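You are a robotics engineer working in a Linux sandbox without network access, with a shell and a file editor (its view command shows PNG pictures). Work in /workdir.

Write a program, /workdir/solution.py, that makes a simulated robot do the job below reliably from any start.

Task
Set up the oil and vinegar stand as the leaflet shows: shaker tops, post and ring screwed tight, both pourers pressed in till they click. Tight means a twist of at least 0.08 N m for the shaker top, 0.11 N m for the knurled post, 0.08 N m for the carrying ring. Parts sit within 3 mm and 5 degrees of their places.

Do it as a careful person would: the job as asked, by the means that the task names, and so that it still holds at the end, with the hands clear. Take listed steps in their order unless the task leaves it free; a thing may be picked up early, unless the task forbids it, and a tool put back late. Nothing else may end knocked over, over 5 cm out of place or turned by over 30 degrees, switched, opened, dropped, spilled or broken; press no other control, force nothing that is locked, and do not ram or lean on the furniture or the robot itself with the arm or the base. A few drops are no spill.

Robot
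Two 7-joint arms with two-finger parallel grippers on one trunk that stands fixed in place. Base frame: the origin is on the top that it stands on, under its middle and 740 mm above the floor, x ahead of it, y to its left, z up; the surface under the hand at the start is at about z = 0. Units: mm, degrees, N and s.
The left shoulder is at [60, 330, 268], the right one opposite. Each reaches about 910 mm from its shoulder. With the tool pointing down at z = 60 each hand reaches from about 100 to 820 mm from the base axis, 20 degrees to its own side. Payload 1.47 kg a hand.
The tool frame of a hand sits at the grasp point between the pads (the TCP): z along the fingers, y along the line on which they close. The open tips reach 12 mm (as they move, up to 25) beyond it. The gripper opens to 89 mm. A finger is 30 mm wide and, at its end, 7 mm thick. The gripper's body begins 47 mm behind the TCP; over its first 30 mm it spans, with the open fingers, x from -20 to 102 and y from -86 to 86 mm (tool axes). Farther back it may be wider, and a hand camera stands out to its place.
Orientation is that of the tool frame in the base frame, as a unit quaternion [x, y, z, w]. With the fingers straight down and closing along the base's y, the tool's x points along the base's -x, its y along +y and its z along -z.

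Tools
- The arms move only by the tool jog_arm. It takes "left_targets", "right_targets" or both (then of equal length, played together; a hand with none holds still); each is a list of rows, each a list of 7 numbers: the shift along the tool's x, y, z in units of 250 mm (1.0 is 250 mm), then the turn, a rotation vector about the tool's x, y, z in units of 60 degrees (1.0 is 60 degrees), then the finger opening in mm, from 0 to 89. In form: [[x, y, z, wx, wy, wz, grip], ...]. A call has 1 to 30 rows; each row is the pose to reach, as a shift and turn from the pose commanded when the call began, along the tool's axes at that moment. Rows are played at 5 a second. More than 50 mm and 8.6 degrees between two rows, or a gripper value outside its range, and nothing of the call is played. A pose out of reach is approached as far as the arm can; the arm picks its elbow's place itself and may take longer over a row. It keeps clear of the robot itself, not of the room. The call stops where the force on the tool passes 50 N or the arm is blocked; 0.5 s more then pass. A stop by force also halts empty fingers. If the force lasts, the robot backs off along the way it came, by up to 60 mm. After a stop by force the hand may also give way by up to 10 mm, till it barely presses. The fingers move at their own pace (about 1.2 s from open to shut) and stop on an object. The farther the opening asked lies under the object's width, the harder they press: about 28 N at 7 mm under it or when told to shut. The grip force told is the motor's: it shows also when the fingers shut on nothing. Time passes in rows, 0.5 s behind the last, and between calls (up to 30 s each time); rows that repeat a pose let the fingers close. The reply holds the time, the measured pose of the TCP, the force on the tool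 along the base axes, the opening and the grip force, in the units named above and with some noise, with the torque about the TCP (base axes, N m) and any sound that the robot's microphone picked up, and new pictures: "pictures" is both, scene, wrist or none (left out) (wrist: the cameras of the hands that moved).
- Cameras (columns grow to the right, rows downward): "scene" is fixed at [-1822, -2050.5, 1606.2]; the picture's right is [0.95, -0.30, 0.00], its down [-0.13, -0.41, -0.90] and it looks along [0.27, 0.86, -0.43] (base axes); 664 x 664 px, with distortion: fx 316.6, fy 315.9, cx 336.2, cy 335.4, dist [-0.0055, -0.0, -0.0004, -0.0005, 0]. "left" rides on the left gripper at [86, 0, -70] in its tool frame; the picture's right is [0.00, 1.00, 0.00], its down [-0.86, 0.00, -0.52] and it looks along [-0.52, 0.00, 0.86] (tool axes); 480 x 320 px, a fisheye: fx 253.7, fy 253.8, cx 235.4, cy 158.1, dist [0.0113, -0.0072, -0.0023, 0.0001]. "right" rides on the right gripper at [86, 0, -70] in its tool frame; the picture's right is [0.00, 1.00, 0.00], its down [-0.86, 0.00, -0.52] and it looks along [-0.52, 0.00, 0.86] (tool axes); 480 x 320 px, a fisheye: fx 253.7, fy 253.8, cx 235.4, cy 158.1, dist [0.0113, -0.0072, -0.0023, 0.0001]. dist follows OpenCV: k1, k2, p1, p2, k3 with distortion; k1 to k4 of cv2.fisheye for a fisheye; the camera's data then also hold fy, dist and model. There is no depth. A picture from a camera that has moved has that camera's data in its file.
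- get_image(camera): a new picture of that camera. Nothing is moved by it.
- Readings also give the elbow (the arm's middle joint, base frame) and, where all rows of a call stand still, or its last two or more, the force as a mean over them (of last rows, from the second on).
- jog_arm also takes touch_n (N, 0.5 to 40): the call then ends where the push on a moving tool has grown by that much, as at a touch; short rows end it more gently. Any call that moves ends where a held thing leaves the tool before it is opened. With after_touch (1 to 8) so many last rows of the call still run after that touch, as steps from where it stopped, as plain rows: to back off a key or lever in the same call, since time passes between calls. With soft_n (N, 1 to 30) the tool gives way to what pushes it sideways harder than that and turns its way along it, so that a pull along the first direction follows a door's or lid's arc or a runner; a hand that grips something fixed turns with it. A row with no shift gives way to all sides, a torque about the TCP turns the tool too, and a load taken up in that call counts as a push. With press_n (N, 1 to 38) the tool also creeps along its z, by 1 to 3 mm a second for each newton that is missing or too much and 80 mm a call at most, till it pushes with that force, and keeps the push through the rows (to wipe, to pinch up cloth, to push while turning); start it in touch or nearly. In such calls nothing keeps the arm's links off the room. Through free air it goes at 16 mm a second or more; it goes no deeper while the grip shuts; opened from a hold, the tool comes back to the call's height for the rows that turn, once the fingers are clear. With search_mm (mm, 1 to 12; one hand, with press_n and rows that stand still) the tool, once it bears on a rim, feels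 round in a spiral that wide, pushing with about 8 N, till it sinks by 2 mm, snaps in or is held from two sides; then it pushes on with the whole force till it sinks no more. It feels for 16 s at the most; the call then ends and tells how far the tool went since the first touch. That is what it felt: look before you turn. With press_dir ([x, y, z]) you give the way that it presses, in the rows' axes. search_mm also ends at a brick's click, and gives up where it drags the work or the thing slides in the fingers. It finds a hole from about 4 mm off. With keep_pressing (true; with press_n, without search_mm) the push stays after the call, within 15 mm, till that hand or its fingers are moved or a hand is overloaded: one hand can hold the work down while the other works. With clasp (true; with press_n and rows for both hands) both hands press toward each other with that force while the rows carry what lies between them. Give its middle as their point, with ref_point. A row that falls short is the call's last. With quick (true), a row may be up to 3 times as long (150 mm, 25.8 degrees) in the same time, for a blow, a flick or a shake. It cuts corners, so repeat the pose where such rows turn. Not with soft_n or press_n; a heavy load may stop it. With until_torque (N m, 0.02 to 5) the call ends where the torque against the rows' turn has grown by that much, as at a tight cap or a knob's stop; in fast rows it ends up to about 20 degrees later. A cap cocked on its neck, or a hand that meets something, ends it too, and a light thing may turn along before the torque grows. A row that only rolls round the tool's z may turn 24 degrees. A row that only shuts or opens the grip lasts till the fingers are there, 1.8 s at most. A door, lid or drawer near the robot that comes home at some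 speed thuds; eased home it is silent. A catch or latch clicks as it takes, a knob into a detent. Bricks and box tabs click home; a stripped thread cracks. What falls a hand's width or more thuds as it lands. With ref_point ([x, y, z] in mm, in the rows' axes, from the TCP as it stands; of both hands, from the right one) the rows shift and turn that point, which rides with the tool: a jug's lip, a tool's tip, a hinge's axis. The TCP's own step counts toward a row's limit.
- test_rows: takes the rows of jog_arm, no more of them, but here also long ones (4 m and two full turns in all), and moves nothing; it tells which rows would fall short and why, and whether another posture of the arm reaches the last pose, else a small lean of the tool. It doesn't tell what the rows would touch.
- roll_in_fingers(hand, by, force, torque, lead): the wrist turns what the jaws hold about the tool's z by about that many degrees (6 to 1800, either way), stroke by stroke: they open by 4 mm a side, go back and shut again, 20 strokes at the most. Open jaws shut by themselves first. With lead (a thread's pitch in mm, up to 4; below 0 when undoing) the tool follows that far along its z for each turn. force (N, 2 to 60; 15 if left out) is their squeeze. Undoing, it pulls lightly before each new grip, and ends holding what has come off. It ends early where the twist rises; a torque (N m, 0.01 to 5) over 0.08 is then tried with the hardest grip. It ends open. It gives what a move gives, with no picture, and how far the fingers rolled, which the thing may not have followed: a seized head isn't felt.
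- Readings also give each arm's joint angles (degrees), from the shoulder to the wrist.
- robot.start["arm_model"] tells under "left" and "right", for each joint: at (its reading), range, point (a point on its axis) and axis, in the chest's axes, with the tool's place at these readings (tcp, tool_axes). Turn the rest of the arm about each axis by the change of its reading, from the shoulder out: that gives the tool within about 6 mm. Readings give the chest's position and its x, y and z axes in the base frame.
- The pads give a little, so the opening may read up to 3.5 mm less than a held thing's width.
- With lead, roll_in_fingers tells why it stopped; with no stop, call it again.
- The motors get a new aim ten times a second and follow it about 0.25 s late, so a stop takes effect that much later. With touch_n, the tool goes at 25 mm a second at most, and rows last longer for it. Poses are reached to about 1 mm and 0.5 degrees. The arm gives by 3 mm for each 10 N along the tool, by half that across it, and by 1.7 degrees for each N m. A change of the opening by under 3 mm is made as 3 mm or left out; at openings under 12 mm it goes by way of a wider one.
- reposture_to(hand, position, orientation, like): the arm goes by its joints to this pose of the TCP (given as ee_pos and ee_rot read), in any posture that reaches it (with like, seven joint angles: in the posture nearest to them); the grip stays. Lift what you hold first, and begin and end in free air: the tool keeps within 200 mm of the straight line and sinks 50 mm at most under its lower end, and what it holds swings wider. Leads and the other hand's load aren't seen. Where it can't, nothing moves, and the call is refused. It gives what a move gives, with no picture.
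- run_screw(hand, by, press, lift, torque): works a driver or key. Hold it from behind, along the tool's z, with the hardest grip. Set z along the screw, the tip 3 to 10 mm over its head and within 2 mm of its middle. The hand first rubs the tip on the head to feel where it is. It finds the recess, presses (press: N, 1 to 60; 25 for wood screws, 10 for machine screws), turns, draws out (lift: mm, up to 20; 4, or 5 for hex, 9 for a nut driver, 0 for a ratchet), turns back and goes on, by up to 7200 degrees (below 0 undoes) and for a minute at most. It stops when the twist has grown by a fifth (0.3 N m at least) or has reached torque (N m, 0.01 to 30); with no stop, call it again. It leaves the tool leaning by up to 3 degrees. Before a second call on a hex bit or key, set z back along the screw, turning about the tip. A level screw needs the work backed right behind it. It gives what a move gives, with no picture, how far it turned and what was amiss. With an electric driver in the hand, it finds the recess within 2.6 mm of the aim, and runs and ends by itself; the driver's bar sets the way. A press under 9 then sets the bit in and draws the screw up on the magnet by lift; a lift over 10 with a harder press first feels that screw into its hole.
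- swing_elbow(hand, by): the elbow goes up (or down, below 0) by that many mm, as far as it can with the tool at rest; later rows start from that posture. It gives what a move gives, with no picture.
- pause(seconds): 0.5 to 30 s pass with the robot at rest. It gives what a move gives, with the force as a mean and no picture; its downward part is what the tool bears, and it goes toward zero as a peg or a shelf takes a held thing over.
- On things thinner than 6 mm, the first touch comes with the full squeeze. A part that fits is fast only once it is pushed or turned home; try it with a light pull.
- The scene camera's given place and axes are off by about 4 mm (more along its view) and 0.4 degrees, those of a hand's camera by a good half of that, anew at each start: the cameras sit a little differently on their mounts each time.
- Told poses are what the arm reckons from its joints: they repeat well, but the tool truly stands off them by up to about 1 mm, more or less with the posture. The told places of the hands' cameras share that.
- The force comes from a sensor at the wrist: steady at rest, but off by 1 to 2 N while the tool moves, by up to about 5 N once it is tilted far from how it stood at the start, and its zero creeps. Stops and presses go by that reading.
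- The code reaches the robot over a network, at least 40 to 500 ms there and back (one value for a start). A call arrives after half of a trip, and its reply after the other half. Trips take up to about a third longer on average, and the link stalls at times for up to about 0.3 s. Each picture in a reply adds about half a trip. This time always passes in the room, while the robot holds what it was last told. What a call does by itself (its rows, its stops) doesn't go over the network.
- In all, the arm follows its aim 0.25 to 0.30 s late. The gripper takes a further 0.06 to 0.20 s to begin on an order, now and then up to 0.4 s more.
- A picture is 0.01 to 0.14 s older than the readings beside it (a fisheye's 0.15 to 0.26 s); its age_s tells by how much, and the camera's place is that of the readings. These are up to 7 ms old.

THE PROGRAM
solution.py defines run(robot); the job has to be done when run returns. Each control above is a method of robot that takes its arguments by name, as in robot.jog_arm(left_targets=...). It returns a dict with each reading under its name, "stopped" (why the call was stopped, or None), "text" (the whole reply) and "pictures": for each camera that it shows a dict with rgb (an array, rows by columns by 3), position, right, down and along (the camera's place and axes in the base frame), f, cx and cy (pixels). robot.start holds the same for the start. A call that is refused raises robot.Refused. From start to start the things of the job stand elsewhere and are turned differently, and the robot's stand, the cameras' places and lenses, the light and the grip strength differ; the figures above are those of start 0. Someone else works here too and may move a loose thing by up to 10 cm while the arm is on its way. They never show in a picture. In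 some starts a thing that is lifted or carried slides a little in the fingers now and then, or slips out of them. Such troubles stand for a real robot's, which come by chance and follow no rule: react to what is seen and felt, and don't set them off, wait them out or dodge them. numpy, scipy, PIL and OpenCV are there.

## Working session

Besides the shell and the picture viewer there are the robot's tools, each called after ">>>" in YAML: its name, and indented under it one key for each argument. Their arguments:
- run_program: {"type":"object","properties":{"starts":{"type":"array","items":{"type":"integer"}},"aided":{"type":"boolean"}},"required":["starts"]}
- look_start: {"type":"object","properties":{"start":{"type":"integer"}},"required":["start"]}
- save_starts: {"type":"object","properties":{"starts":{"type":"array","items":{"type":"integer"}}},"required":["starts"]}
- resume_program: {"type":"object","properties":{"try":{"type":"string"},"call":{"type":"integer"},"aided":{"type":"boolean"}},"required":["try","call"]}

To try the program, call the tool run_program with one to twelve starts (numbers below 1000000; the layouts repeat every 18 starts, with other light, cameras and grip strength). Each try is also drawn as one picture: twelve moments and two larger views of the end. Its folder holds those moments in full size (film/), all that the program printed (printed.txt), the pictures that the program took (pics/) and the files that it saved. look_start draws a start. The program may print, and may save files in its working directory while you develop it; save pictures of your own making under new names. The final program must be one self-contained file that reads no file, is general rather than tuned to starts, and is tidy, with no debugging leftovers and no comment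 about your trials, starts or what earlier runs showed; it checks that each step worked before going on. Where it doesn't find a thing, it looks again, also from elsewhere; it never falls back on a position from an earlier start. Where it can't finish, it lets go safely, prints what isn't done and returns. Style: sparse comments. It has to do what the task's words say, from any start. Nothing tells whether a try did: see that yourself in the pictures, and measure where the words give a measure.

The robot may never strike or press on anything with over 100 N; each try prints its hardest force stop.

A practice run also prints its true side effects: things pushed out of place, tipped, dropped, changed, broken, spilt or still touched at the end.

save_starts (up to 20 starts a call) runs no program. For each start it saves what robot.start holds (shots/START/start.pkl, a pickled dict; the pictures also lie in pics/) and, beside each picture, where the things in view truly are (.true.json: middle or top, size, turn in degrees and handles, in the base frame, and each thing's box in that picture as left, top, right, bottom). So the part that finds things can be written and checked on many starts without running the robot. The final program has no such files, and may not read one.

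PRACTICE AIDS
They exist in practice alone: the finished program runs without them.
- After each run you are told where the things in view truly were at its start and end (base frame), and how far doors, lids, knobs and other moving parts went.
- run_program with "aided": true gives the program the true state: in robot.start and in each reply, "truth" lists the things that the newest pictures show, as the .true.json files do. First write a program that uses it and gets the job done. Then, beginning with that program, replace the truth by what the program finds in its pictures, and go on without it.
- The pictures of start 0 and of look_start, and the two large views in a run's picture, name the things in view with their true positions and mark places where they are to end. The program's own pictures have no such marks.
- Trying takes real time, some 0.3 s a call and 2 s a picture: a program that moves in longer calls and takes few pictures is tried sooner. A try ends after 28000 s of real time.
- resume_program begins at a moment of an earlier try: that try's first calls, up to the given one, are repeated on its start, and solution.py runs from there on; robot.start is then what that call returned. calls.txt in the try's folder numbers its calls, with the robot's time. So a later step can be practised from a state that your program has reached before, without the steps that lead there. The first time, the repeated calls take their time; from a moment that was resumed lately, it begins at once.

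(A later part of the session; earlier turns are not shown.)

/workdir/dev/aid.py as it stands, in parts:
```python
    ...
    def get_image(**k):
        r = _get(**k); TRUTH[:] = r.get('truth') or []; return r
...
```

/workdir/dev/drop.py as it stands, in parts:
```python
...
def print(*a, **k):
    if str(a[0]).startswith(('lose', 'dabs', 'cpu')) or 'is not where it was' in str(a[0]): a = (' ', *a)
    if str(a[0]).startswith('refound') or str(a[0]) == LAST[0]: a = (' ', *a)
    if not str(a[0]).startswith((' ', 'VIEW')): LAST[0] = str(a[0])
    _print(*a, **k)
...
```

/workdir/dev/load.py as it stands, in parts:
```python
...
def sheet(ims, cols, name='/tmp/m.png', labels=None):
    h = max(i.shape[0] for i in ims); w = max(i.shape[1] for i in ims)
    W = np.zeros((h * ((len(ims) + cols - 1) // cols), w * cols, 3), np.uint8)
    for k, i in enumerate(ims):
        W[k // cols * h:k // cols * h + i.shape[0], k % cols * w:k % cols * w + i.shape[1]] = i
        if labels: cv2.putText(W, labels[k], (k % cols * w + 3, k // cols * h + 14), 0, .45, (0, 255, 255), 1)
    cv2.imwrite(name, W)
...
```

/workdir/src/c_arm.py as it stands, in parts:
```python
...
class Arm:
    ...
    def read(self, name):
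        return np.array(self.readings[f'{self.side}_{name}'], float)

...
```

View /tmp/m.png

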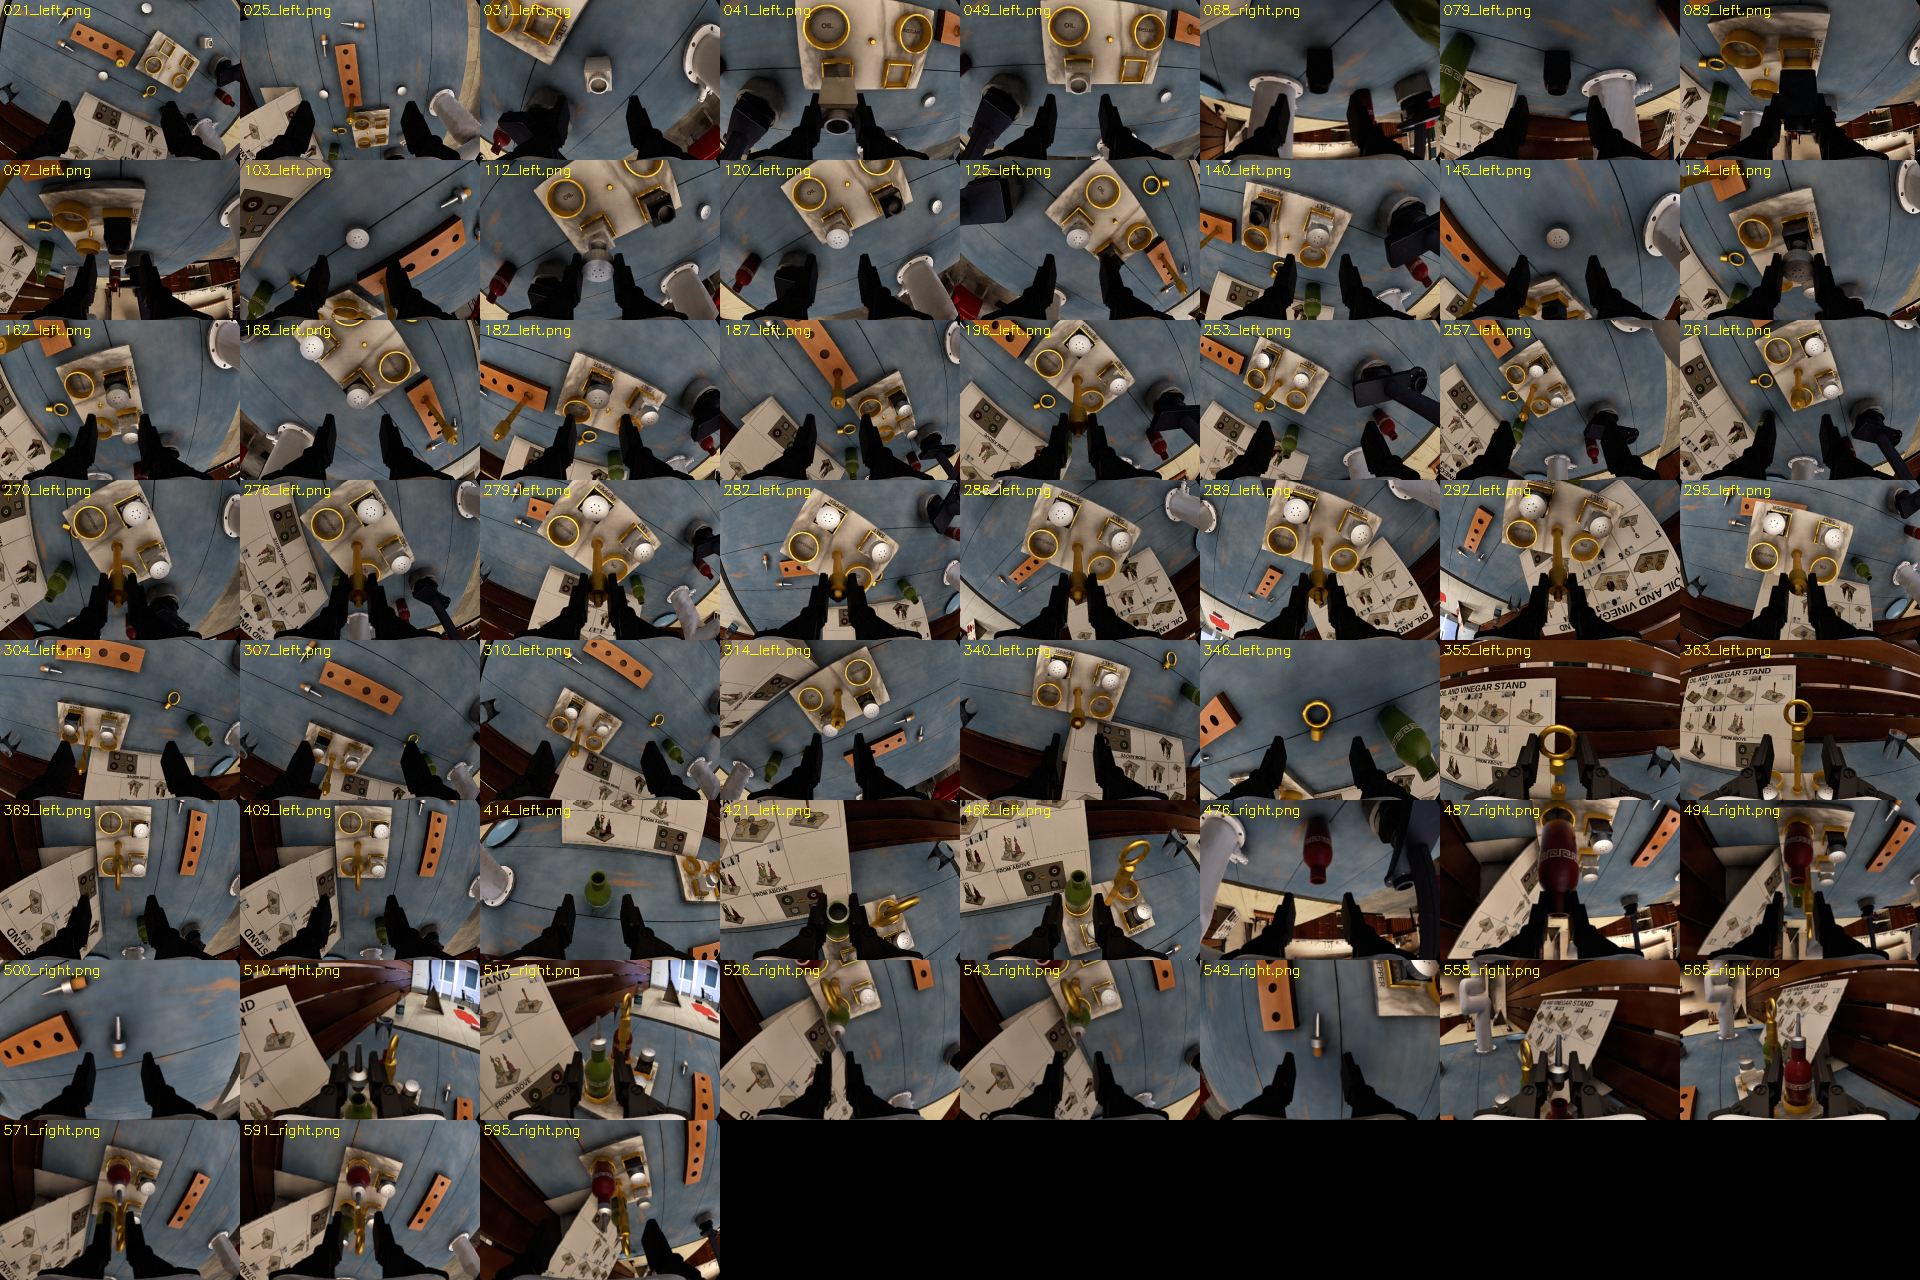

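```bash
cd /workdir && sed -n 168,285p runs/102_start157/calls.txt | cut -c1-140 | paste - - - | column -t -s$'\t' | cut -c1-200; cat dev/mkresume.py dev/resume.py dev/build.sh; cat dev/aid.py
```

```text
# mkresume.py RUN VIEW : writes dev/resume.py, which starts from what was believed at that view
import pickle, sys, numpy as np
run, n = sys.argv[1], int(sys.argv[2])
d = pickle.load(open(f'/workdir/runs/{run}/v{n:03d}.pkl', 'rb'))
state = [(name, None if P is None else P.round(3).tolist(), h) for name, P, h in d['things']]
open('/workdir/dev/resume.py', 'w').write(f'''
STATE = {state!r}
def fold_arms(self):
    cell = self.cell
    for t, (n, P, h) in zip(cell.things, STATE): t.pose = None if P is None else np.array(P)
    for t, (n, P, h) in zip(cell.things, STATE):
        if h and P: t.ride_on(t.base); t.home = True
        if not P: t.handled = True
    cell.set_table(cell.things[0].pose)
    self.sight.prior = around(np.array({sys.argv[3]}), 100)
    self.parts = self.parts[:{sys.argv[4]}]
Job.fold_arms = fold_arms
_run2 = run
def run(robot):
    row = [[0, 0, 0, 0, 0, 0, 89]]
    robot.jog_arm(left_targets=row, right_targets=row, pictures='none')
    robot.start.update(robot.pause(seconds=1))
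    robot.start['pictures'] = dict((s, robot.get_image(camera=s)['pictures'][s]) for s in HANDS)
    _run2(robot)
''')
calls = [l.split() for l in open(f'/workdir/runs/{run}/calls.txt')]
print([c for c in calls if c[-1] == 'get_image'][n - 1], [(n, h) for n, P, h in state], [t for t in d['truth'] if 'top' in t['name']])

STATE = [('plinth', [[0.707, 0.707, 0.0, 321.127], [-0.707, 0.707, 0.0, -103.473], [0.0, 0.0, 1.0, 0.0], [0.0, 0.0, 0.0, 1.0]], None), ('leaflet', [[0.684, 0.635, 0.359, 451.745], [-0.73, 0.595, 0.337, 58.063], [0.0, -0.492, 0.87, 0.0], [0.0, 0.0, 0.0, 1.0]], None), ('block', [[-0.678, -0.735, 0.0, 519.304], [0.735, -0.678, 0.0, -218.16], [0.0, 0.0, 1.0, 0.0], [0.0, 0.0, 0.0, 1.0]], None), ('oil bottle', [[-0.746, 0.666, 0.0, 165.429], [-0.666, -0.746, 0.0, -34.453], [0.0, 0.0, 1.0, -0.0], [0.0, 0.0, 0.0, 1.0]], None), ('vinegar bottle', [[-0.435, 0.9, 0.0, 206.009], [-0.9, -0.435, 0.0, 112.021], [0.0, 0.0, 1.0, 0.0], [0.0, 0.0, 0.0, 1.0]], None), ('salt shaker', [[-0.179, 0.984, 0.0, 266.934], [-0.984, -0.179, 0.0, -314.452], [0.0, 0.0, 1.0, -0.0], [0.0, 0.0, 0.0, 1.0]], None), ('pepper shaker', [[-0.299, -0.954, 0.0, 195.679], [0.954, -0.299, 0.0, 252.459], [0.0, 0.0, 1.0, 0.0], [0.0, 0.0, 0.0, 1.0]], None), ('knurled post', [[0.456, 0.89, 0.0, 477.742], [-0.89, 0.456, 0.0, -173.91], [0.0, 0.0, 1.0, 5.0], [0.0, 0.0, 0.0, 1.0]], None), ('carrying ring', [[0.803, 0.083, 0.59, 428.957], [0.595, -0.112, -0.796, -400.948], [-0.0, 0.99, -0.139, 10.6], [0.0, 0.0, 0.0, 1.0]], None), ('pourer', [[0.0, 0.968, 0.253, 504.298], [-0.0, 0.253, -0.968, -51.913], [-1.0, 0.0, 0.0, 11.0], [0.0, 0.0, 0.0, 1.0]], None), ('pourer', [[0.0, -0.375, 0.927, 398.246], [0.0, 0.927, 0.375, -253.628], [-1.0, 0.0, 0.0, 11.0], [0.0, 0.0, 0.0, 1.0]], None), ('shaker top', [[-0.628, 0.778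, 0.0, 695.421], [-0.778, -0.628, 0.0, -230.288], [0.0, 0.0, 1.0, 0.0], [0.0, 0.0, 0.0, 1.0]], None), ('shaker top', [[0.954, -0.301, 0.0, 347.845], [0.301, 0.954, 0.0, -350.305], [0.0, 0.0, 1.0, -0.0], [0.0, 0.0, 0.0, 1.0]], None)]
STATE = [(n, None if 'salt' in n else P, h) for n, P, h in STATE]
def fold_arms(self):
    cell = self.cell
    for t, (n, P, h) in zip(cell.things, STATE): t.pose = None if P is None else np.array(P)
    for t, (n, P, h) in zip(cell.things, STATE):
        if h and P: t.ride_on(t.base); t.home = True
        if not P: t.handled = True; t.last_seen = np.array([265, -96, 90.])
    cell.set_table(cell.things[0].pose)
    self.sight.prior = around(np.array([265,-96,0]), 100)
    self.parts = self.parts[:1]
Job.fold_arms = fold_arms
_run2 = run
def run(robot):
    row = [[0, 0, 0, 0, 0, 0, 89]]
    robot.jog_arm(left_targets=row, right_targets=row, pictures='none')
    robot.start.update(robot.pause(seconds=1))
    robot.start['pictures'] = dict((s, robot.get_image(camera=s)['pictures'][s]) for s in HANDS)
    _run2(robot)
#!/bin/bash
cd /workdir; cat src/*.py > solution.py; for f in "$@"; do cat dev/$f.py >> solution.py; done; python -m py_compile solution.py && wc -l solution.py


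# ======== dev aid
import pickle, time, traceback
np.set_printoptions(precision=1, suppress=True, linewidth=250)
import builtins
LOG = open('log.txt', 'w')
def print(*a, **k):
    builtins.print(*a, file=LOG, flush=True)
    if not str(a[0]).startswith((' ', 'VIEW', 'screwed')): builtins.print(NV[0], *[str(x)[-700:] for x in a])
FITS = []; TRUTH = []; NV = [0]; T0 = time.process_time()
_call = Arm.call
NC = [0]; CAP = 900
def call(self, tool, **o):
    NC[0] += 1
    if NC[0] > CAP: raise RuntimeError('call cap')
    try: r = _call(self, tool, **o)
    except Trouble: print('  REFUSED', tool, np.round(self.joints), np.round(o.get('like', [])), np.round(o.get('position', []))); raise
    extra = {k: v for k, v in r.items() if not k.startswith(('left_', 'right_', 'chest', 'stopped', 'left joints', 'right joints')) and k not in ('text', 'pictures', 'truth', 'clock')}
    if tool != 'pause':
        rows = o.get(self.side + '_targets', [])
        print(f"  {r['clock']:.0f} {self.side[0]} {tool[:3]}{len(rows) or ''}", {k: v for k, v in o.items() if k in ('touch_n', 'until_torque', 'search_mm')} or '', self.pose[:3, 3], 'q', np.round(self.joints).astype(int), 'w', self.width, 'F', self.read('wrist_force'), 'Tz %.2f' % self.read('wrist_torque')[2], (r['stopped'] or '').replace('stopped in ', '')[:75], extra or '')
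    return r
Arm.call = call
_take = Sight.take_in
def take_in(self, arm, p):
    v = _take(self, arm, p); v.truth = list(TRUTH); v.n = NV[0]
    import sys
    if sys._getframe(1).f_code.co_name != 'look': return v
    NV[0] += 1; v.n = NV[0]; why = sys._getframe(2).f_code.co_name; why = sys._getframe(3).f_code.co_name if why == 'look_round' else why
    print('VIEW', v.n, why, arm.side, 'cpu %.0f' % (time.process_time() - T0))
    pickle.dump(dict(picture={**p, 'rgb': cv2.imencode('.png', p['rgb'])[1]}, pose=v.pose, tcp=arm.pose, side=arm.side, why=why, truth=v.truth, width=arm.width,
                     blockers=[(b.name, b.solids, b.pose) for b in v.blockers], things=[(t.name, t.pose, getattr(t.host, 'name', getattr(t.host, 'side', None))) for t in self.cell.things]), open(f'v{v.n:03d}.pkl', 'wb'))
    return v
Sight.take_in = take_in
def vs_truth(thing, truth):
    ts = [t for t in truth if thing.name in t['name']]
    if not ts: return ''
    t = min(ts, key=lambda t: length(t['centre'] - thing.middle)); return f"truth {t['centre']} {t['yaw']} {t['tilt']} err {thing.middle - t['centre'] if thing.name != 'leaflet' else (thing.pose - true_pose(t))[:3, 3]}"
_verify = Sight.verify
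def verify(self, *a):
    QUIET[0] = True; r = _verify(self, *a); QUIET[0] = False; return r
Sight.verify = verify
_adopt = Sight.adopt
def adopt(self, thing, support, pose):
    r = _adopt(self, thing, support, pose)
    if r:
        msg = vs_truth(thing, [t for e in self.evidence[::-1] for t in e.view.truth]); u = round(support, 2)
        print('refound' if thing.handled else '  found', thing.name, len(self.evidence), u, thing.middle, np.round(angle_between(thing.pose[:3, 2], UP)), msg)
        ts = [length(t['centre'] - thing.middle) for e in self.evidence for t in e.view.truth if thing.name in t['name']]
        if ts and min(ts) > (40 if thing.name == 'leaflet' else 8) and thing.name != 'plinth': print('BAD FIND', thing.name, u, thing.middle, msg)
    return r
Sight.adopt = adopt
_lower = Job.lower
def lower(self, arm, seat, *a):
    h = _lower(self, arm, seat, *a); print('  dab', arm.load.name, 'h %.1f' % h, 'fit %.1f' % (arm.load.pose - seat)[2, 3]); DAB[0] += 1; return h
Job.lower = lower
DAB = [0]
_dab = Job.dab_in
def dab_in(self, arm, *a):
    DAB[0] = 0
    try: _dab(self, arm, *a)
    finally:
        if DAB[0] > 1: print('dabs', arm.load.name, DAB[0])
Job.dab_in = dab_in
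_lose = Sight.lose
def lose(self, thing):
    import sys
    print('lose', thing.name, 'in', sys._getframe(1).f_code.co_name, thing.middle, vs_truth(thing, TRUTH)); return _lose(self, thing)
Sight.lose = lose
_screw = Job.screw
def screw(self, part):
    try: _screw(self, part)
    finally: print('screwed', part.name, part.turned)
Job.screw = screw
_fit = fit
def fit(thing, views, sigma, pivot=None, others=()):
    if thing.name != 'fingers' and not QUIET[0]:
        FITS.append(dict(view=views[-1].n, name=thing.name, solids=thing.solids, before=thing.pose, sigma=sigma, pivot=pivot, others=[(o.name, o.pose) for o in others], held=isinstance(thing.host, Arm))); pickle.dump(FITS, open('fits.pkl', 'wb'))
    before = thing.pose; u = _fit(thing, views, sigma, pivot, others); d = thing.pose @ inv(before)
    if thing.name == 'fingers': print('    cal', round(u, 2), thing.pose[:3, 3]); return u
    if not QUIET[0]:
        msg = vs_truth(thing, views[-1].truth)
        print('    fit', thing.name, round(u, 2), 'moved', thing.pose[:3, 3] - before[:3, 3], turn_of(d), msg)
    return u
QUIET = [False]
_run = run
def run(robot):
    _get = robot.get_image
    def get_image(**k):
        r = _get(**k); TRUTH[:] = r.get('truth') or []; return r
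    robot.get_image = get_image
    try: _run(robot)
    except Exception: print(traceback.format_exc())
    print('cpu', time.process_time() - T0)
def true_pose(t):
    c, name = np.array(t['centre'], float), t['name']
    if 'leaflet' in name: return at(c[0], c[1], 0) @ rot_z(t['yaw']) @ Leaflet.rests[0]
    if t['tilt'] < 3 or not any(k in name for k in ('ring', 'pourer', 'bottle', 'shaker', 'post')):
        return at(c[0], c[1], t['foot_top_z'][0]) @ rot_z(t['yaw'])
    if 'ring' in name: return at(*c) @ rot_z(t['yaw'] - 90) @ rot_y(t['tilt']) @ rot_z(90) @ at(z=-28.3)
    return at(*c) @ rot_z(t['yaw'] + 180) @ rot_y(t['tilt']) @ at(z=-t['size'][2] / 2)bash: column: command not found
```

```bash
cd /workdir && cat src/c_arm.py; python - <<'EOF'
exec(open('/workdir/dev/load.py').read())
d='/workdir/runs/102_start157/pics/'
fs=['187','196','253','257','261','270']
sheet([cv2.resize(cv2.imread(d+f+'_left.png'),None,fx=1.3,fy=1.3,interpolation=cv2.INTER_CUBIC) for f in fs],3,labels=fs)
EOF
```

```text
# ---------------------------------------------------------------- arms

FOLDED = np.array([0, -45, 0, 125, 0, 100, 0.])


class Arm:
    """One arm's kinematics, with the third joint kept still (at zero the elbow is up), and its jog commands."""

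    def __init__(self, robot, side, readings):
        self.robot, self.side, self.readings = robot, side, readings
        model = readings['arm_model'][side]
        chest = at(*readings['chest position'])
        chest[:3, :3] = np.transpose(readings['chest axes'])
        self.zero = np.array(model['at'])
        self.limits = np.array(model['range']) + [4, -4]
        self.limits[5, 0] = 12
        self.points = apply(chest, np.array(model['point']))
        self.axes = unit(np.array(model['axis']) @ chest[:3, :3].T)
        self.cross = np.cross(np.eye(3), self.axes[:, None])
        tool = at(*model['tcp'])
        tool[:3, :3] = np.transpose(model['tool_axes'])
        self.tool = chest @ tool
        self.base = self.points[0] * [1, 1, 0]
        self.outward = np.sign(self.forward(FOLDED[None])[2][0, 3, 1] * self.base[1])
        self.aim, self.grip = self.pose, min(self.width, OPEN)
        self.load = self.hold = self.held_width = self.grasp = None
        self.heard = ''
        self.parked, self.failed = FOLDED, np.zeros((0, 7))

    def read(self, name):
        return np.array(self.readings[f'{self.side}_{name}'], float)

    @property
    def pose(self):
        return frame(self.read('ee_pos'), Rotation.from_quat(self.read('ee_rot')).as_rotvec(degrees=True))

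    @property
    def joints(self):
        return self.read('joint angles')

    @property
    def width(self):
        return float(self.read('width'))

    def forward(self, q):
        """Tool poses, joint points and joint axes for rows of joint angles."""
        a = np.radians(q - self.zero)[:, :, None, None]
        turns = np.eye(3) + np.sin(a) * self.cross + (1 - np.cos(a)) * (self.cross @ self.cross)
        T = np.tile(np.eye(4), (len(q), 1, 1))
        points, axes = np.empty((2, len(q), 7, 3))
        R, t = T[:, :3, :3], T[:, :3, 3]
        for i in range(7):
            points[:, i], axes[:, i] = R @ self.points[i] + t, R @ self.axes[i]
            R[:] = R @ turns[:, i]
            t[:] = points[:, i] - R @ self.points[i]
        return T @ self.tool, points, axes

    def facing(self, points):
        d = points - self.base
        return np.degrees(np.arctan2(d[..., 1], d[..., 0])) * np.sign(self.axes[0, 2])

    def solve(self, poses, seed=None):
        """Joint angles for the poses, and which of the poses are within reach."""
        poses = poses.reshape(-1, 4, 4)
        q = np.zeros((len(poses), 7)) + ([0, 0, 0, 105, 0, 75, 0] if seed is None else seed)
        if seed is None:
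            q[:, 0] = self.facing(poses[:, :3, 3] - 250 * poses[:, :3, 2])
            T, _, axes = self.forward(q)
            D = inv(T) @ poses
            roll = np.degrees(np.arctan2(D[:, 1, 0] - D[:, 0, 1], D[:, 0, 0] + D[:, 1, 1]))
            q[:, 6] = roll * np.sign(np.sum(axes[:, 6] * T[:, :3, 2], 1))
        left = np.arange(len(q))
        for _ in range(25):
            if not len(left):
                break
            T, points, axes = self.forward(q[left])
            miss = np.hstack([(poses[left, :3, 3] - T[:, :3, 3]) / 300, np.radians(turn_of(poses[left] @ inv(T)))])
            J = np.concatenate([np.cross(axes, T[:, None, :3, 3] - points) / 300, axes], 2)
            J[:, 2] = 0
            step = (J @ np.linalg.solve(J.transpose(0, 2, 1) @ J + 2e-3 * np.eye(6), miss[..., None]))[..., 0]
            q[left] += np.degrees(step / np.maximum(1, 2 * np.abs(step).max(1, keepdims=True)))
            left = left[np.abs(miss).max(1) > 5e-4]
        q = (q + 180) % 360 - 180
        ok = self.allows(q)
        ok[left] = False
        return q, ok

    def allows(self, q):
        return ((q > self.limits[:, 0]) & (q < self.limits[:, 1])).all(-1) & (q[..., 3] > 24)

    def failures(self, q):
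        """How often the arm failed to take a posture close to each of these."""
        return (np.abs(q[:, None] - self.failed)[..., :6].max(-1) < 8).sum(1)

    def links(self, q):
        """Tool poses, and balls round the upper arm and the forearm; the last four are housings that stand out sideways."""
        T, points, axes = self.forward(q)
        shoulder, elbow, wrist = points[:, 1], points[:, 3], points[:, 5]
        bend = wrist + axes[:, 4] * np.sum((elbow - wrist) * axes[:, 4], 1, keepdims=True)
        centres = [wrist + (bend - wrist) * k for k in (0, .2, .4, .6, .8, 1)]
        centres += [elbow, points[:, 2], (points[:, 2] + shoulder) / 2, (wrist + T[:, :3, 3] - 247 * T[:, :3, 2]) / 2]
        out = self.outward * axes
        centres += [elbow + 62 * out[:, 3], centres[4] + 62 * out[:, 3], wrist + 52 * out[:, 5], centres[1] + 52 * out[:, 5]]
        return T, np.stack(centres, 1), np.array([55, 48, 48, 50, 50, 50, 62, 62, 68, 52, 48, 48, 43, 43.])

    def balls(self, q, opening, load=None):
        T, centres, radii = self.links(q)
        hand = hand_balls(opening) if load is None else np.vstack([hand_balls(opening), load])
        return np.hstack([centres, apply(T, hand[:, :3])]), np.r_[radii, hand[:, 3]]

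    def load_balls(self):
        if self.load is None:
            return None
        balls = self.load.balls()
        return np.c_[apply(self.load.local, balls[:, :3]), balls[:, 3]]

    def spill_angle(self, q):
        if self.load is None or not self.load.spills:
            return np.zeros(len(q))
        return angle_between((self.forward(q)[0] @ self.load.local)[:, :3, 2], UP)

    def levelled(self, q):
        """Postures near to these in which an open vessel in the hand stands upright."""
        if not self.spill_angle(q).any():
            return q
        poses = self.forward(q)[0]
        poses[:, :3, :3] = (righting((poses @ self.load.local)[:, :3, 2]) @ poses)[:, :3, :3]
        q, ok = self.solve(poses, q)
        return q[ok]

    def call(self, tool, **options):
        try:
            reply = getattr(self.robot, tool)(**options)
        except self.robot.Refused as refusal:
            raise Trouble(f'{tool} was refused: {refusal}')
        self.readings.update(reply)
        self.heard += str(reply.get('heard', ''))
        return reply

    def take_on(self, part, hold, grasp):
        self.load, self.hold, self.held_width, self.grasp = part, hold, self.width, grasp
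        part.host, part.local = self, grasp

    def lost_load(self):
        return self.load is not None and self.width < self.held_width - 4

    def jog(self, poses, hold=0, **options):
        """Plays the poses as rows. Returns the reply; only a stop that the options ask for is no trouble."""
        D = inv(self.aim) @ poses
        rows = np.c_[D[:, :3, 3] / 250, turn_of(D) / 60, np.full(len(D), self.grip)].tolist()
        reply = self.call('jog_arm', pictures='none', **{f'{self.side}_targets': rows + rows[-1:] * hold}, **options)
        short = any('out of reach' in key for key in reply)
        self.aim = self.pose if reply['stopped'] or short or 'press_n' in options else poses[-1]
        if self.load is None and 'left the tool' in (reply['stopped'] or ''):
            return self.straight(poses[-1], step=10, **options)
        if reply['stopped'] and not ('asked' in reply['stopped'] or 'press_n' in options) or short:
            raise Trouble(reply['stopped'] or 'out of reach')
        return reply

    def follow(self, poses, hold=0, **options):
        for start in range(0, len(poses), 26):
            reply = self.jog(poses[start:start + 26], hold if start + 26 >= len(poses) else 0, **options)
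            if reply['stopped']:
                break
        return reply

    def straight(self, pose, step=25, hold=0, **options):
        return self.follow(between(self.aim, pose, step, 5), hold, **options)

    def roll(self, pose, start, end):
        self.follow(pose @ rot_z(np.linspace(start, end, int(abs(end - start) / 22) + 2)[1:]))
        return end

        self.grip = float(np.clip(opening, 0, OPEN))
        return self.jog(self.aim[None])

    def repose(self, q):
        pose = self.forward(q[None])[0][0]
        self.failed = np.vstack([self.failed, q])
        reply = self.call('reposture_to', hand=self.side, position=pose[:3, 3].tolist(), like=q.tolist(),
                          orientation=Rotation.from_matrix(pose[:3, :3]).as_quat().tolist())
        self.failed = self.failed[:-1]
        self.aim = self.pose if reply['stopped'] else pose
        if reply['stopped'] or self.lost_load():
            raise Trouble(reply['stopped'] or f'the {self.load.name} slipped out')
```

View /tmp/m.png

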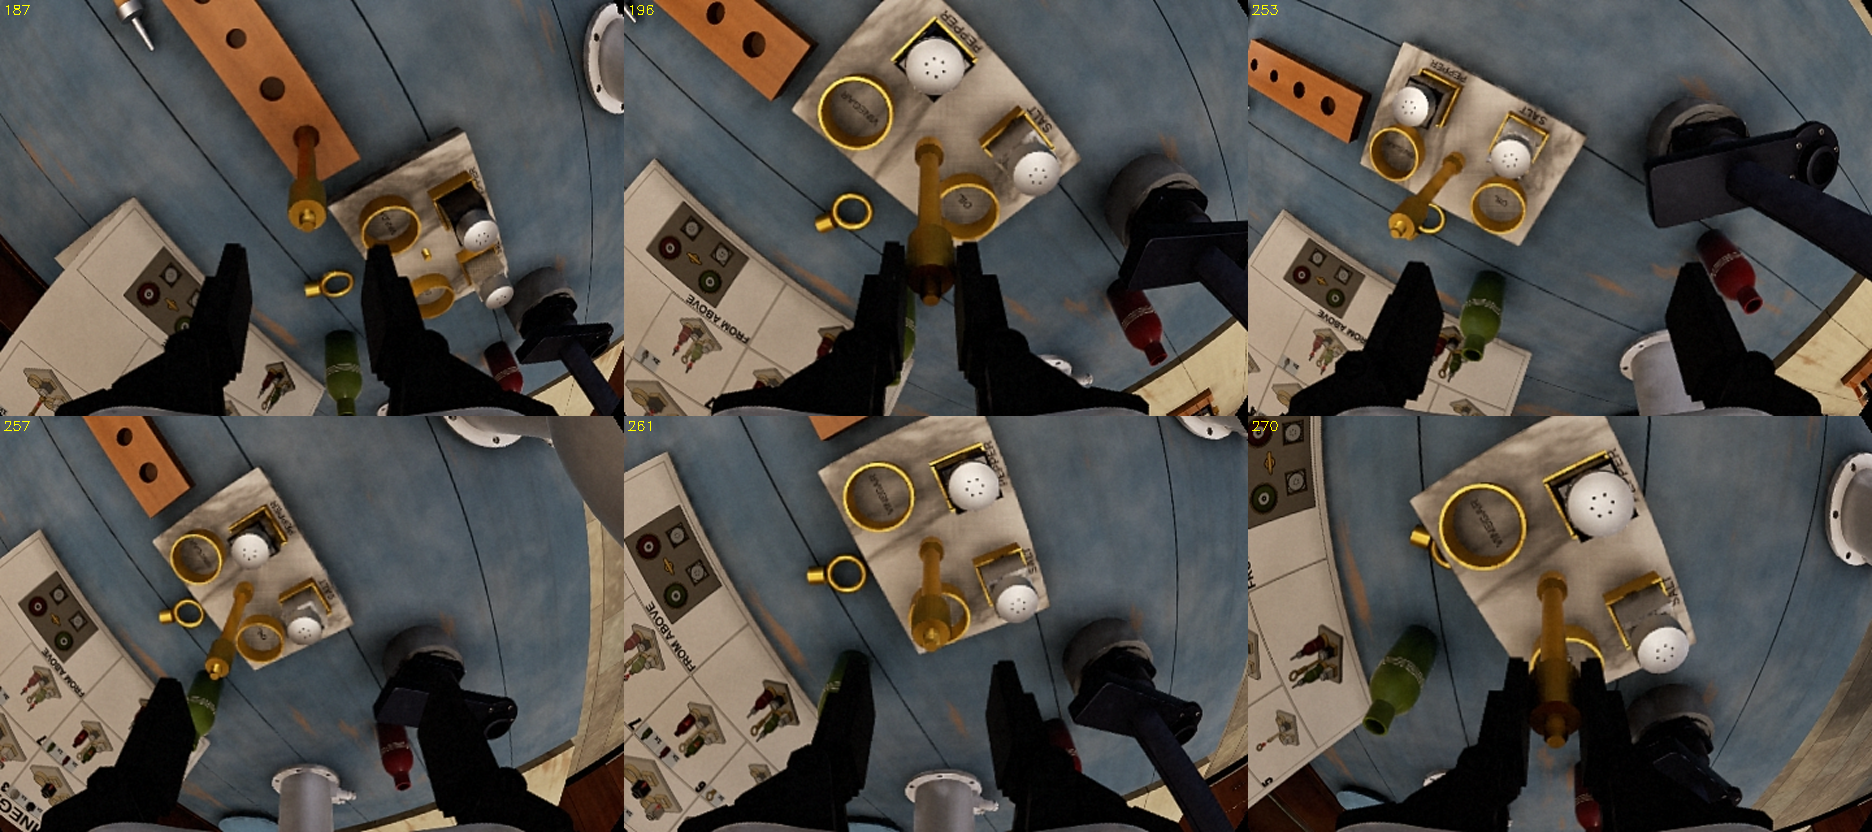

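```bash
cd /workdir && sed -n 160,262p runs/102_start157/calls.txt | sed 's/ s / /; s/jog_arm/j/; s/reposture_to/rep/' | tr '\n' ';'; cat > solution.py <<'EOF'
import numpy as np
def show(r):
    print(r['clock'], r['left_ee_pos'], r['left_width'], r['left_wrist_force'], r.get('stopped'))
def run(robot):
    show(robot.start)
    show(robot.pause(seconds=.5))
    r = robot.get_image(camera='left')
    print([(t['name'], t['centre'], t['tilt'], t['yaw']) for t in r['truth'] if 'post' in t['name'] or 'plinth' in t['name']])
EOF
```

```text
160 242.9 j;161 244.5 rep;162 245.5 rep;163 246.6 pause;164 246.6 get_image;165 247.9 j;166 249.0 j;167 251.2 j;168 252.3 j;169 253.1 j;170 254.1 j;171 256.4 j;172 257.4 j;173 258.2 j;174 259.5 j;175 260.5 j;176 261.6 j;177 262.3 j;178 263.3 j;179 264.4 j;180 265.4 j;181 267.1 j;182 268.1 j;183 268.9 j;184 270.0 j;185 272.0 j;186 273.0 j;187 273.8 j;188 274.9 j;189 276.7 j;190 277.7 j;191 278.6 j;192 279.6 j;193 281.4 j;194 282.4 j;195 283.3 j;196 284.3 j;197 286.1 j;198 287.1 j;199 287.9 j;200 289.0 j;201 291.0 j;202 292.0 j;203 292.8 j;204 293.9 j;205 295.7 j;206 296.7 j;207 297.5 j;208 298.6 j;209 300.4 j;210 301.5 j;211 303.0 pause;212 304.3 j;213 305.8 pause;214 308.1 j;215 309.4 rep;216 310.5 pause;217 310.5 get_image;218 312.5 rep;219 313.6 pause;220 313.6 get_image;221 316.8 j;222 318.0 rep;223 319.1 pause;224 319.1 get_image;225 320.4 j;226 322.8 j;227 324.2 j;228 326.7 j;229 327.7 rep;230 328.8 rep;231 329.9 pause;232 330.0 get_image;233 332.0 pause;234 333.5 pause;235 334.9 j;236 336.3 rep;237 337.4 pause;238 337.4 get_image;239 340.2 rep;240 341.3 pause;241 341.4 get_image;242 343.8 rep;243 344.9 pause;244 345.0 get_image;245 347.9 rep;246 349.0 pause;247 349.1 get_image;248 351.3 rep;249 352.4 pause;250 352.5 get_image;251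 354.6 rep;252 355.7 pause;253 355.8 get_image;254 358.6 rep;255 359.7 pause;256 359.8 get_image;257 362.2 rep;258 363.7 pause;259 365.8 j;260 367.4 pause;261 369.4 j;262 370.5 rep;
```

>>> resume_program:
  try: "102_start157"
  call: 167
  aided: true

```text
start 157: the program ran to its end; ended at 255 s after 2 calls; force stops 0; side effects: ladoxydo post is still touched; picture: runs/103_start157/film.png
truly, at the start (base frame, mm): salt shaker middle [71.0, -115.0, 29.0], turned -7.0 degrees; pepper shaker middle [142.0, 210.0, 29.0], turned 162.0 degrees; oil bottle middle [262.0, 123.0, 58.0], turned 99.0 degrees; vinegar bottle middle [-20.0, 135.0, 58.0], turned 20.0 degrees; shaker top middle [250.0, -260.0, 9.0], turned 142.0 degrees; shaker top middle [442.0, -91.0, 9.0], turned 167.0 degrees; knurled post middle [368.0, -148.0, 75.0], turned -45.0 degrees; carrying ring middle [305.0, 17.0, 7.0], turned -70.0 degrees; pourer middle [497.0, -317.0, 11.0], turned -149.0 degrees; pourer middle [526.0, -223.0, 11.0], turned -51.0 degrees; leaflet middle [459.0, 169.0, 133.0], turned -48.0 degrees; fittings block middle [410.0, -191.0, 10.0], turned -45.0 degrees; marble plinth middle [216.0, -67.0, 20.0], turned -45.0 degrees; water glass middle [859.0, -159.0, 45.0], turned -20.0 degrees
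truly, at the end (base frame, mm): salt shaker middle [158.0, -61.0, 49.0], turned 45.0 degrees; pepper shaker middle [223.0, -123.0, 49.0], turned -136.0 degrees; oil bottle middle [262.0, 123.0, 58.0], turned 99.0 degrees; vinegar bottle middle [-20.0, 135.0, 58.0], turned 20.0 degrees; shaker top middle [223.0, -123.0, 77.0], turned -24.0 degrees; shaker top middle [158.0, -61.0, 77.0], turned -4.0 degrees; knurled post middle [224.0, -58.0, 94.0], turned -57.0 degrees; carrying ring middle [305.0, 17.0, 7.0], turned -70.0 degrees; pourer middle [497.0, -317.0, 11.0], turned -149.0 degrees; pourer middle [526.0, -223.0, 11.0], turned -51.0 degrees; marble plinth middle [216.0, -66.0, 20.0], turned -45.0 degrees; fittings block middle [405.0, -187.0, 10.0], turned -44.0 degrees; leaflet middle [459.0, 169.0, 133.0], turned -48.0 degrees
253.5 [224.7, -58.1, 172.7] 19.5 [1.4, -1.4, -4.1] stopped in row 9 (left hand): the force on the tool changed by as much as was asked; the commanded pose now lies on the row's line, as far along as the tool got
254.6 [224.7, -58.1, 172.7] 19.5 [2.1, -2.7, -4.8] None
[('knurled post', [224.0, -58.0, 94.0], 0, -57.0), ('marble plinth', [216.0, -66.0, 20.0], 0, -45.0)]
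```

>>> resume_program:
  try: "102_start157"
  call: 171
  aided: true

```text
start 157: the program ran to its end; ended at 259 s after 2 calls; force stops 0; side effects: ladoxydo post is still touched; picture: runs/104_start157/film.png
truly, at the start (base frame, mm): salt shaker middle [71.0, -115.0, 29.0], turned -7.0 degrees; pepper shaker middle [142.0, 210.0, 29.0], turned 162.0 degrees; oil bottle middle [262.0, 123.0, 58.0], turned 99.0 degrees; vinegar bottle middle [-20.0, 135.0, 58.0], turned 20.0 degrees; shaker top middle [250.0, -260.0, 9.0], turned 142.0 degrees; shaker top middle [442.0, -91.0, 9.0], turned 167.0 degrees; knurled post middle [368.0, -148.0, 75.0], turned -45.0 degrees; carrying ring middle [305.0, 17.0, 7.0], turned -70.0 degrees; pourer middle [497.0, -317.0, 11.0], turned -149.0 degrees; pourer middle [526.0, -223.0, 11.0], turned -51.0 degrees; leaflet middle [459.0, 169.0, 133.0], turned -48.0 degrees; fittings block middle [410.0, -191.0, 10.0], turned -45.0 degrees; marble plinth middle [216.0, -67.0, 20.0], turned -45.0 degrees; water glass middle [859.0, -159.0, 45.0], turned -20.0 degrees
truly, at the end (base frame, mm): salt shaker middle [164.0, -52.0, 51.0], turned 47.0 degrees; pepper shaker middle [230.0, -113.0, 51.0], turned -134.0 degrees; oil bottle middle [262.0, 123.0, 58.0], turned 99.0 degrees; vinegar bottle middle [-20.0, 135.0, 58.0], turned 20.0 degrees; shaker top middle [228.0, -115.0, 79.0], turned -22.0 degrees; shaker top middle [162.0, -54.0, 79.0], turned -3.0 degrees; knurled post middle [227.0, -51.0, 100.0], turned -57.0 degrees; carrying ring middle [305.0, 17.0, 7.0], turned -70.0 degrees; pourer middle [497.0, -317.0, 11.0], turned -149.0 degrees; pourer middle [526.0, -223.0, 11.0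], turned -51.0 degrees; marble plinth middle [223.0, -54.0, 26.0], turned -43.0 degrees; fittings block middle [405.0, -187.0, 10.0], turned -44.0 degrees; leaflet middle [459.0, 169.0, 133.0], turned -48.0 degrees
257.9 [223.9, -54.9, 179.8] 19.5 [-0.5, 6.4, -6.9] stopped in row 2 (left hand): the force on the tool changed by as much as was asked; the commanded pose now lies on the row's line, as far along as the tool got
259.0 [223.9, -55.4, 179.8] 19.5 [-1.8, 8.4, -5.3] None
[('knurled post', [227.0, -51.0, 100.0], 5, -57.0), ('marble plinth', [223.0, -54.0, 26.0], 5, -43.0)]
```

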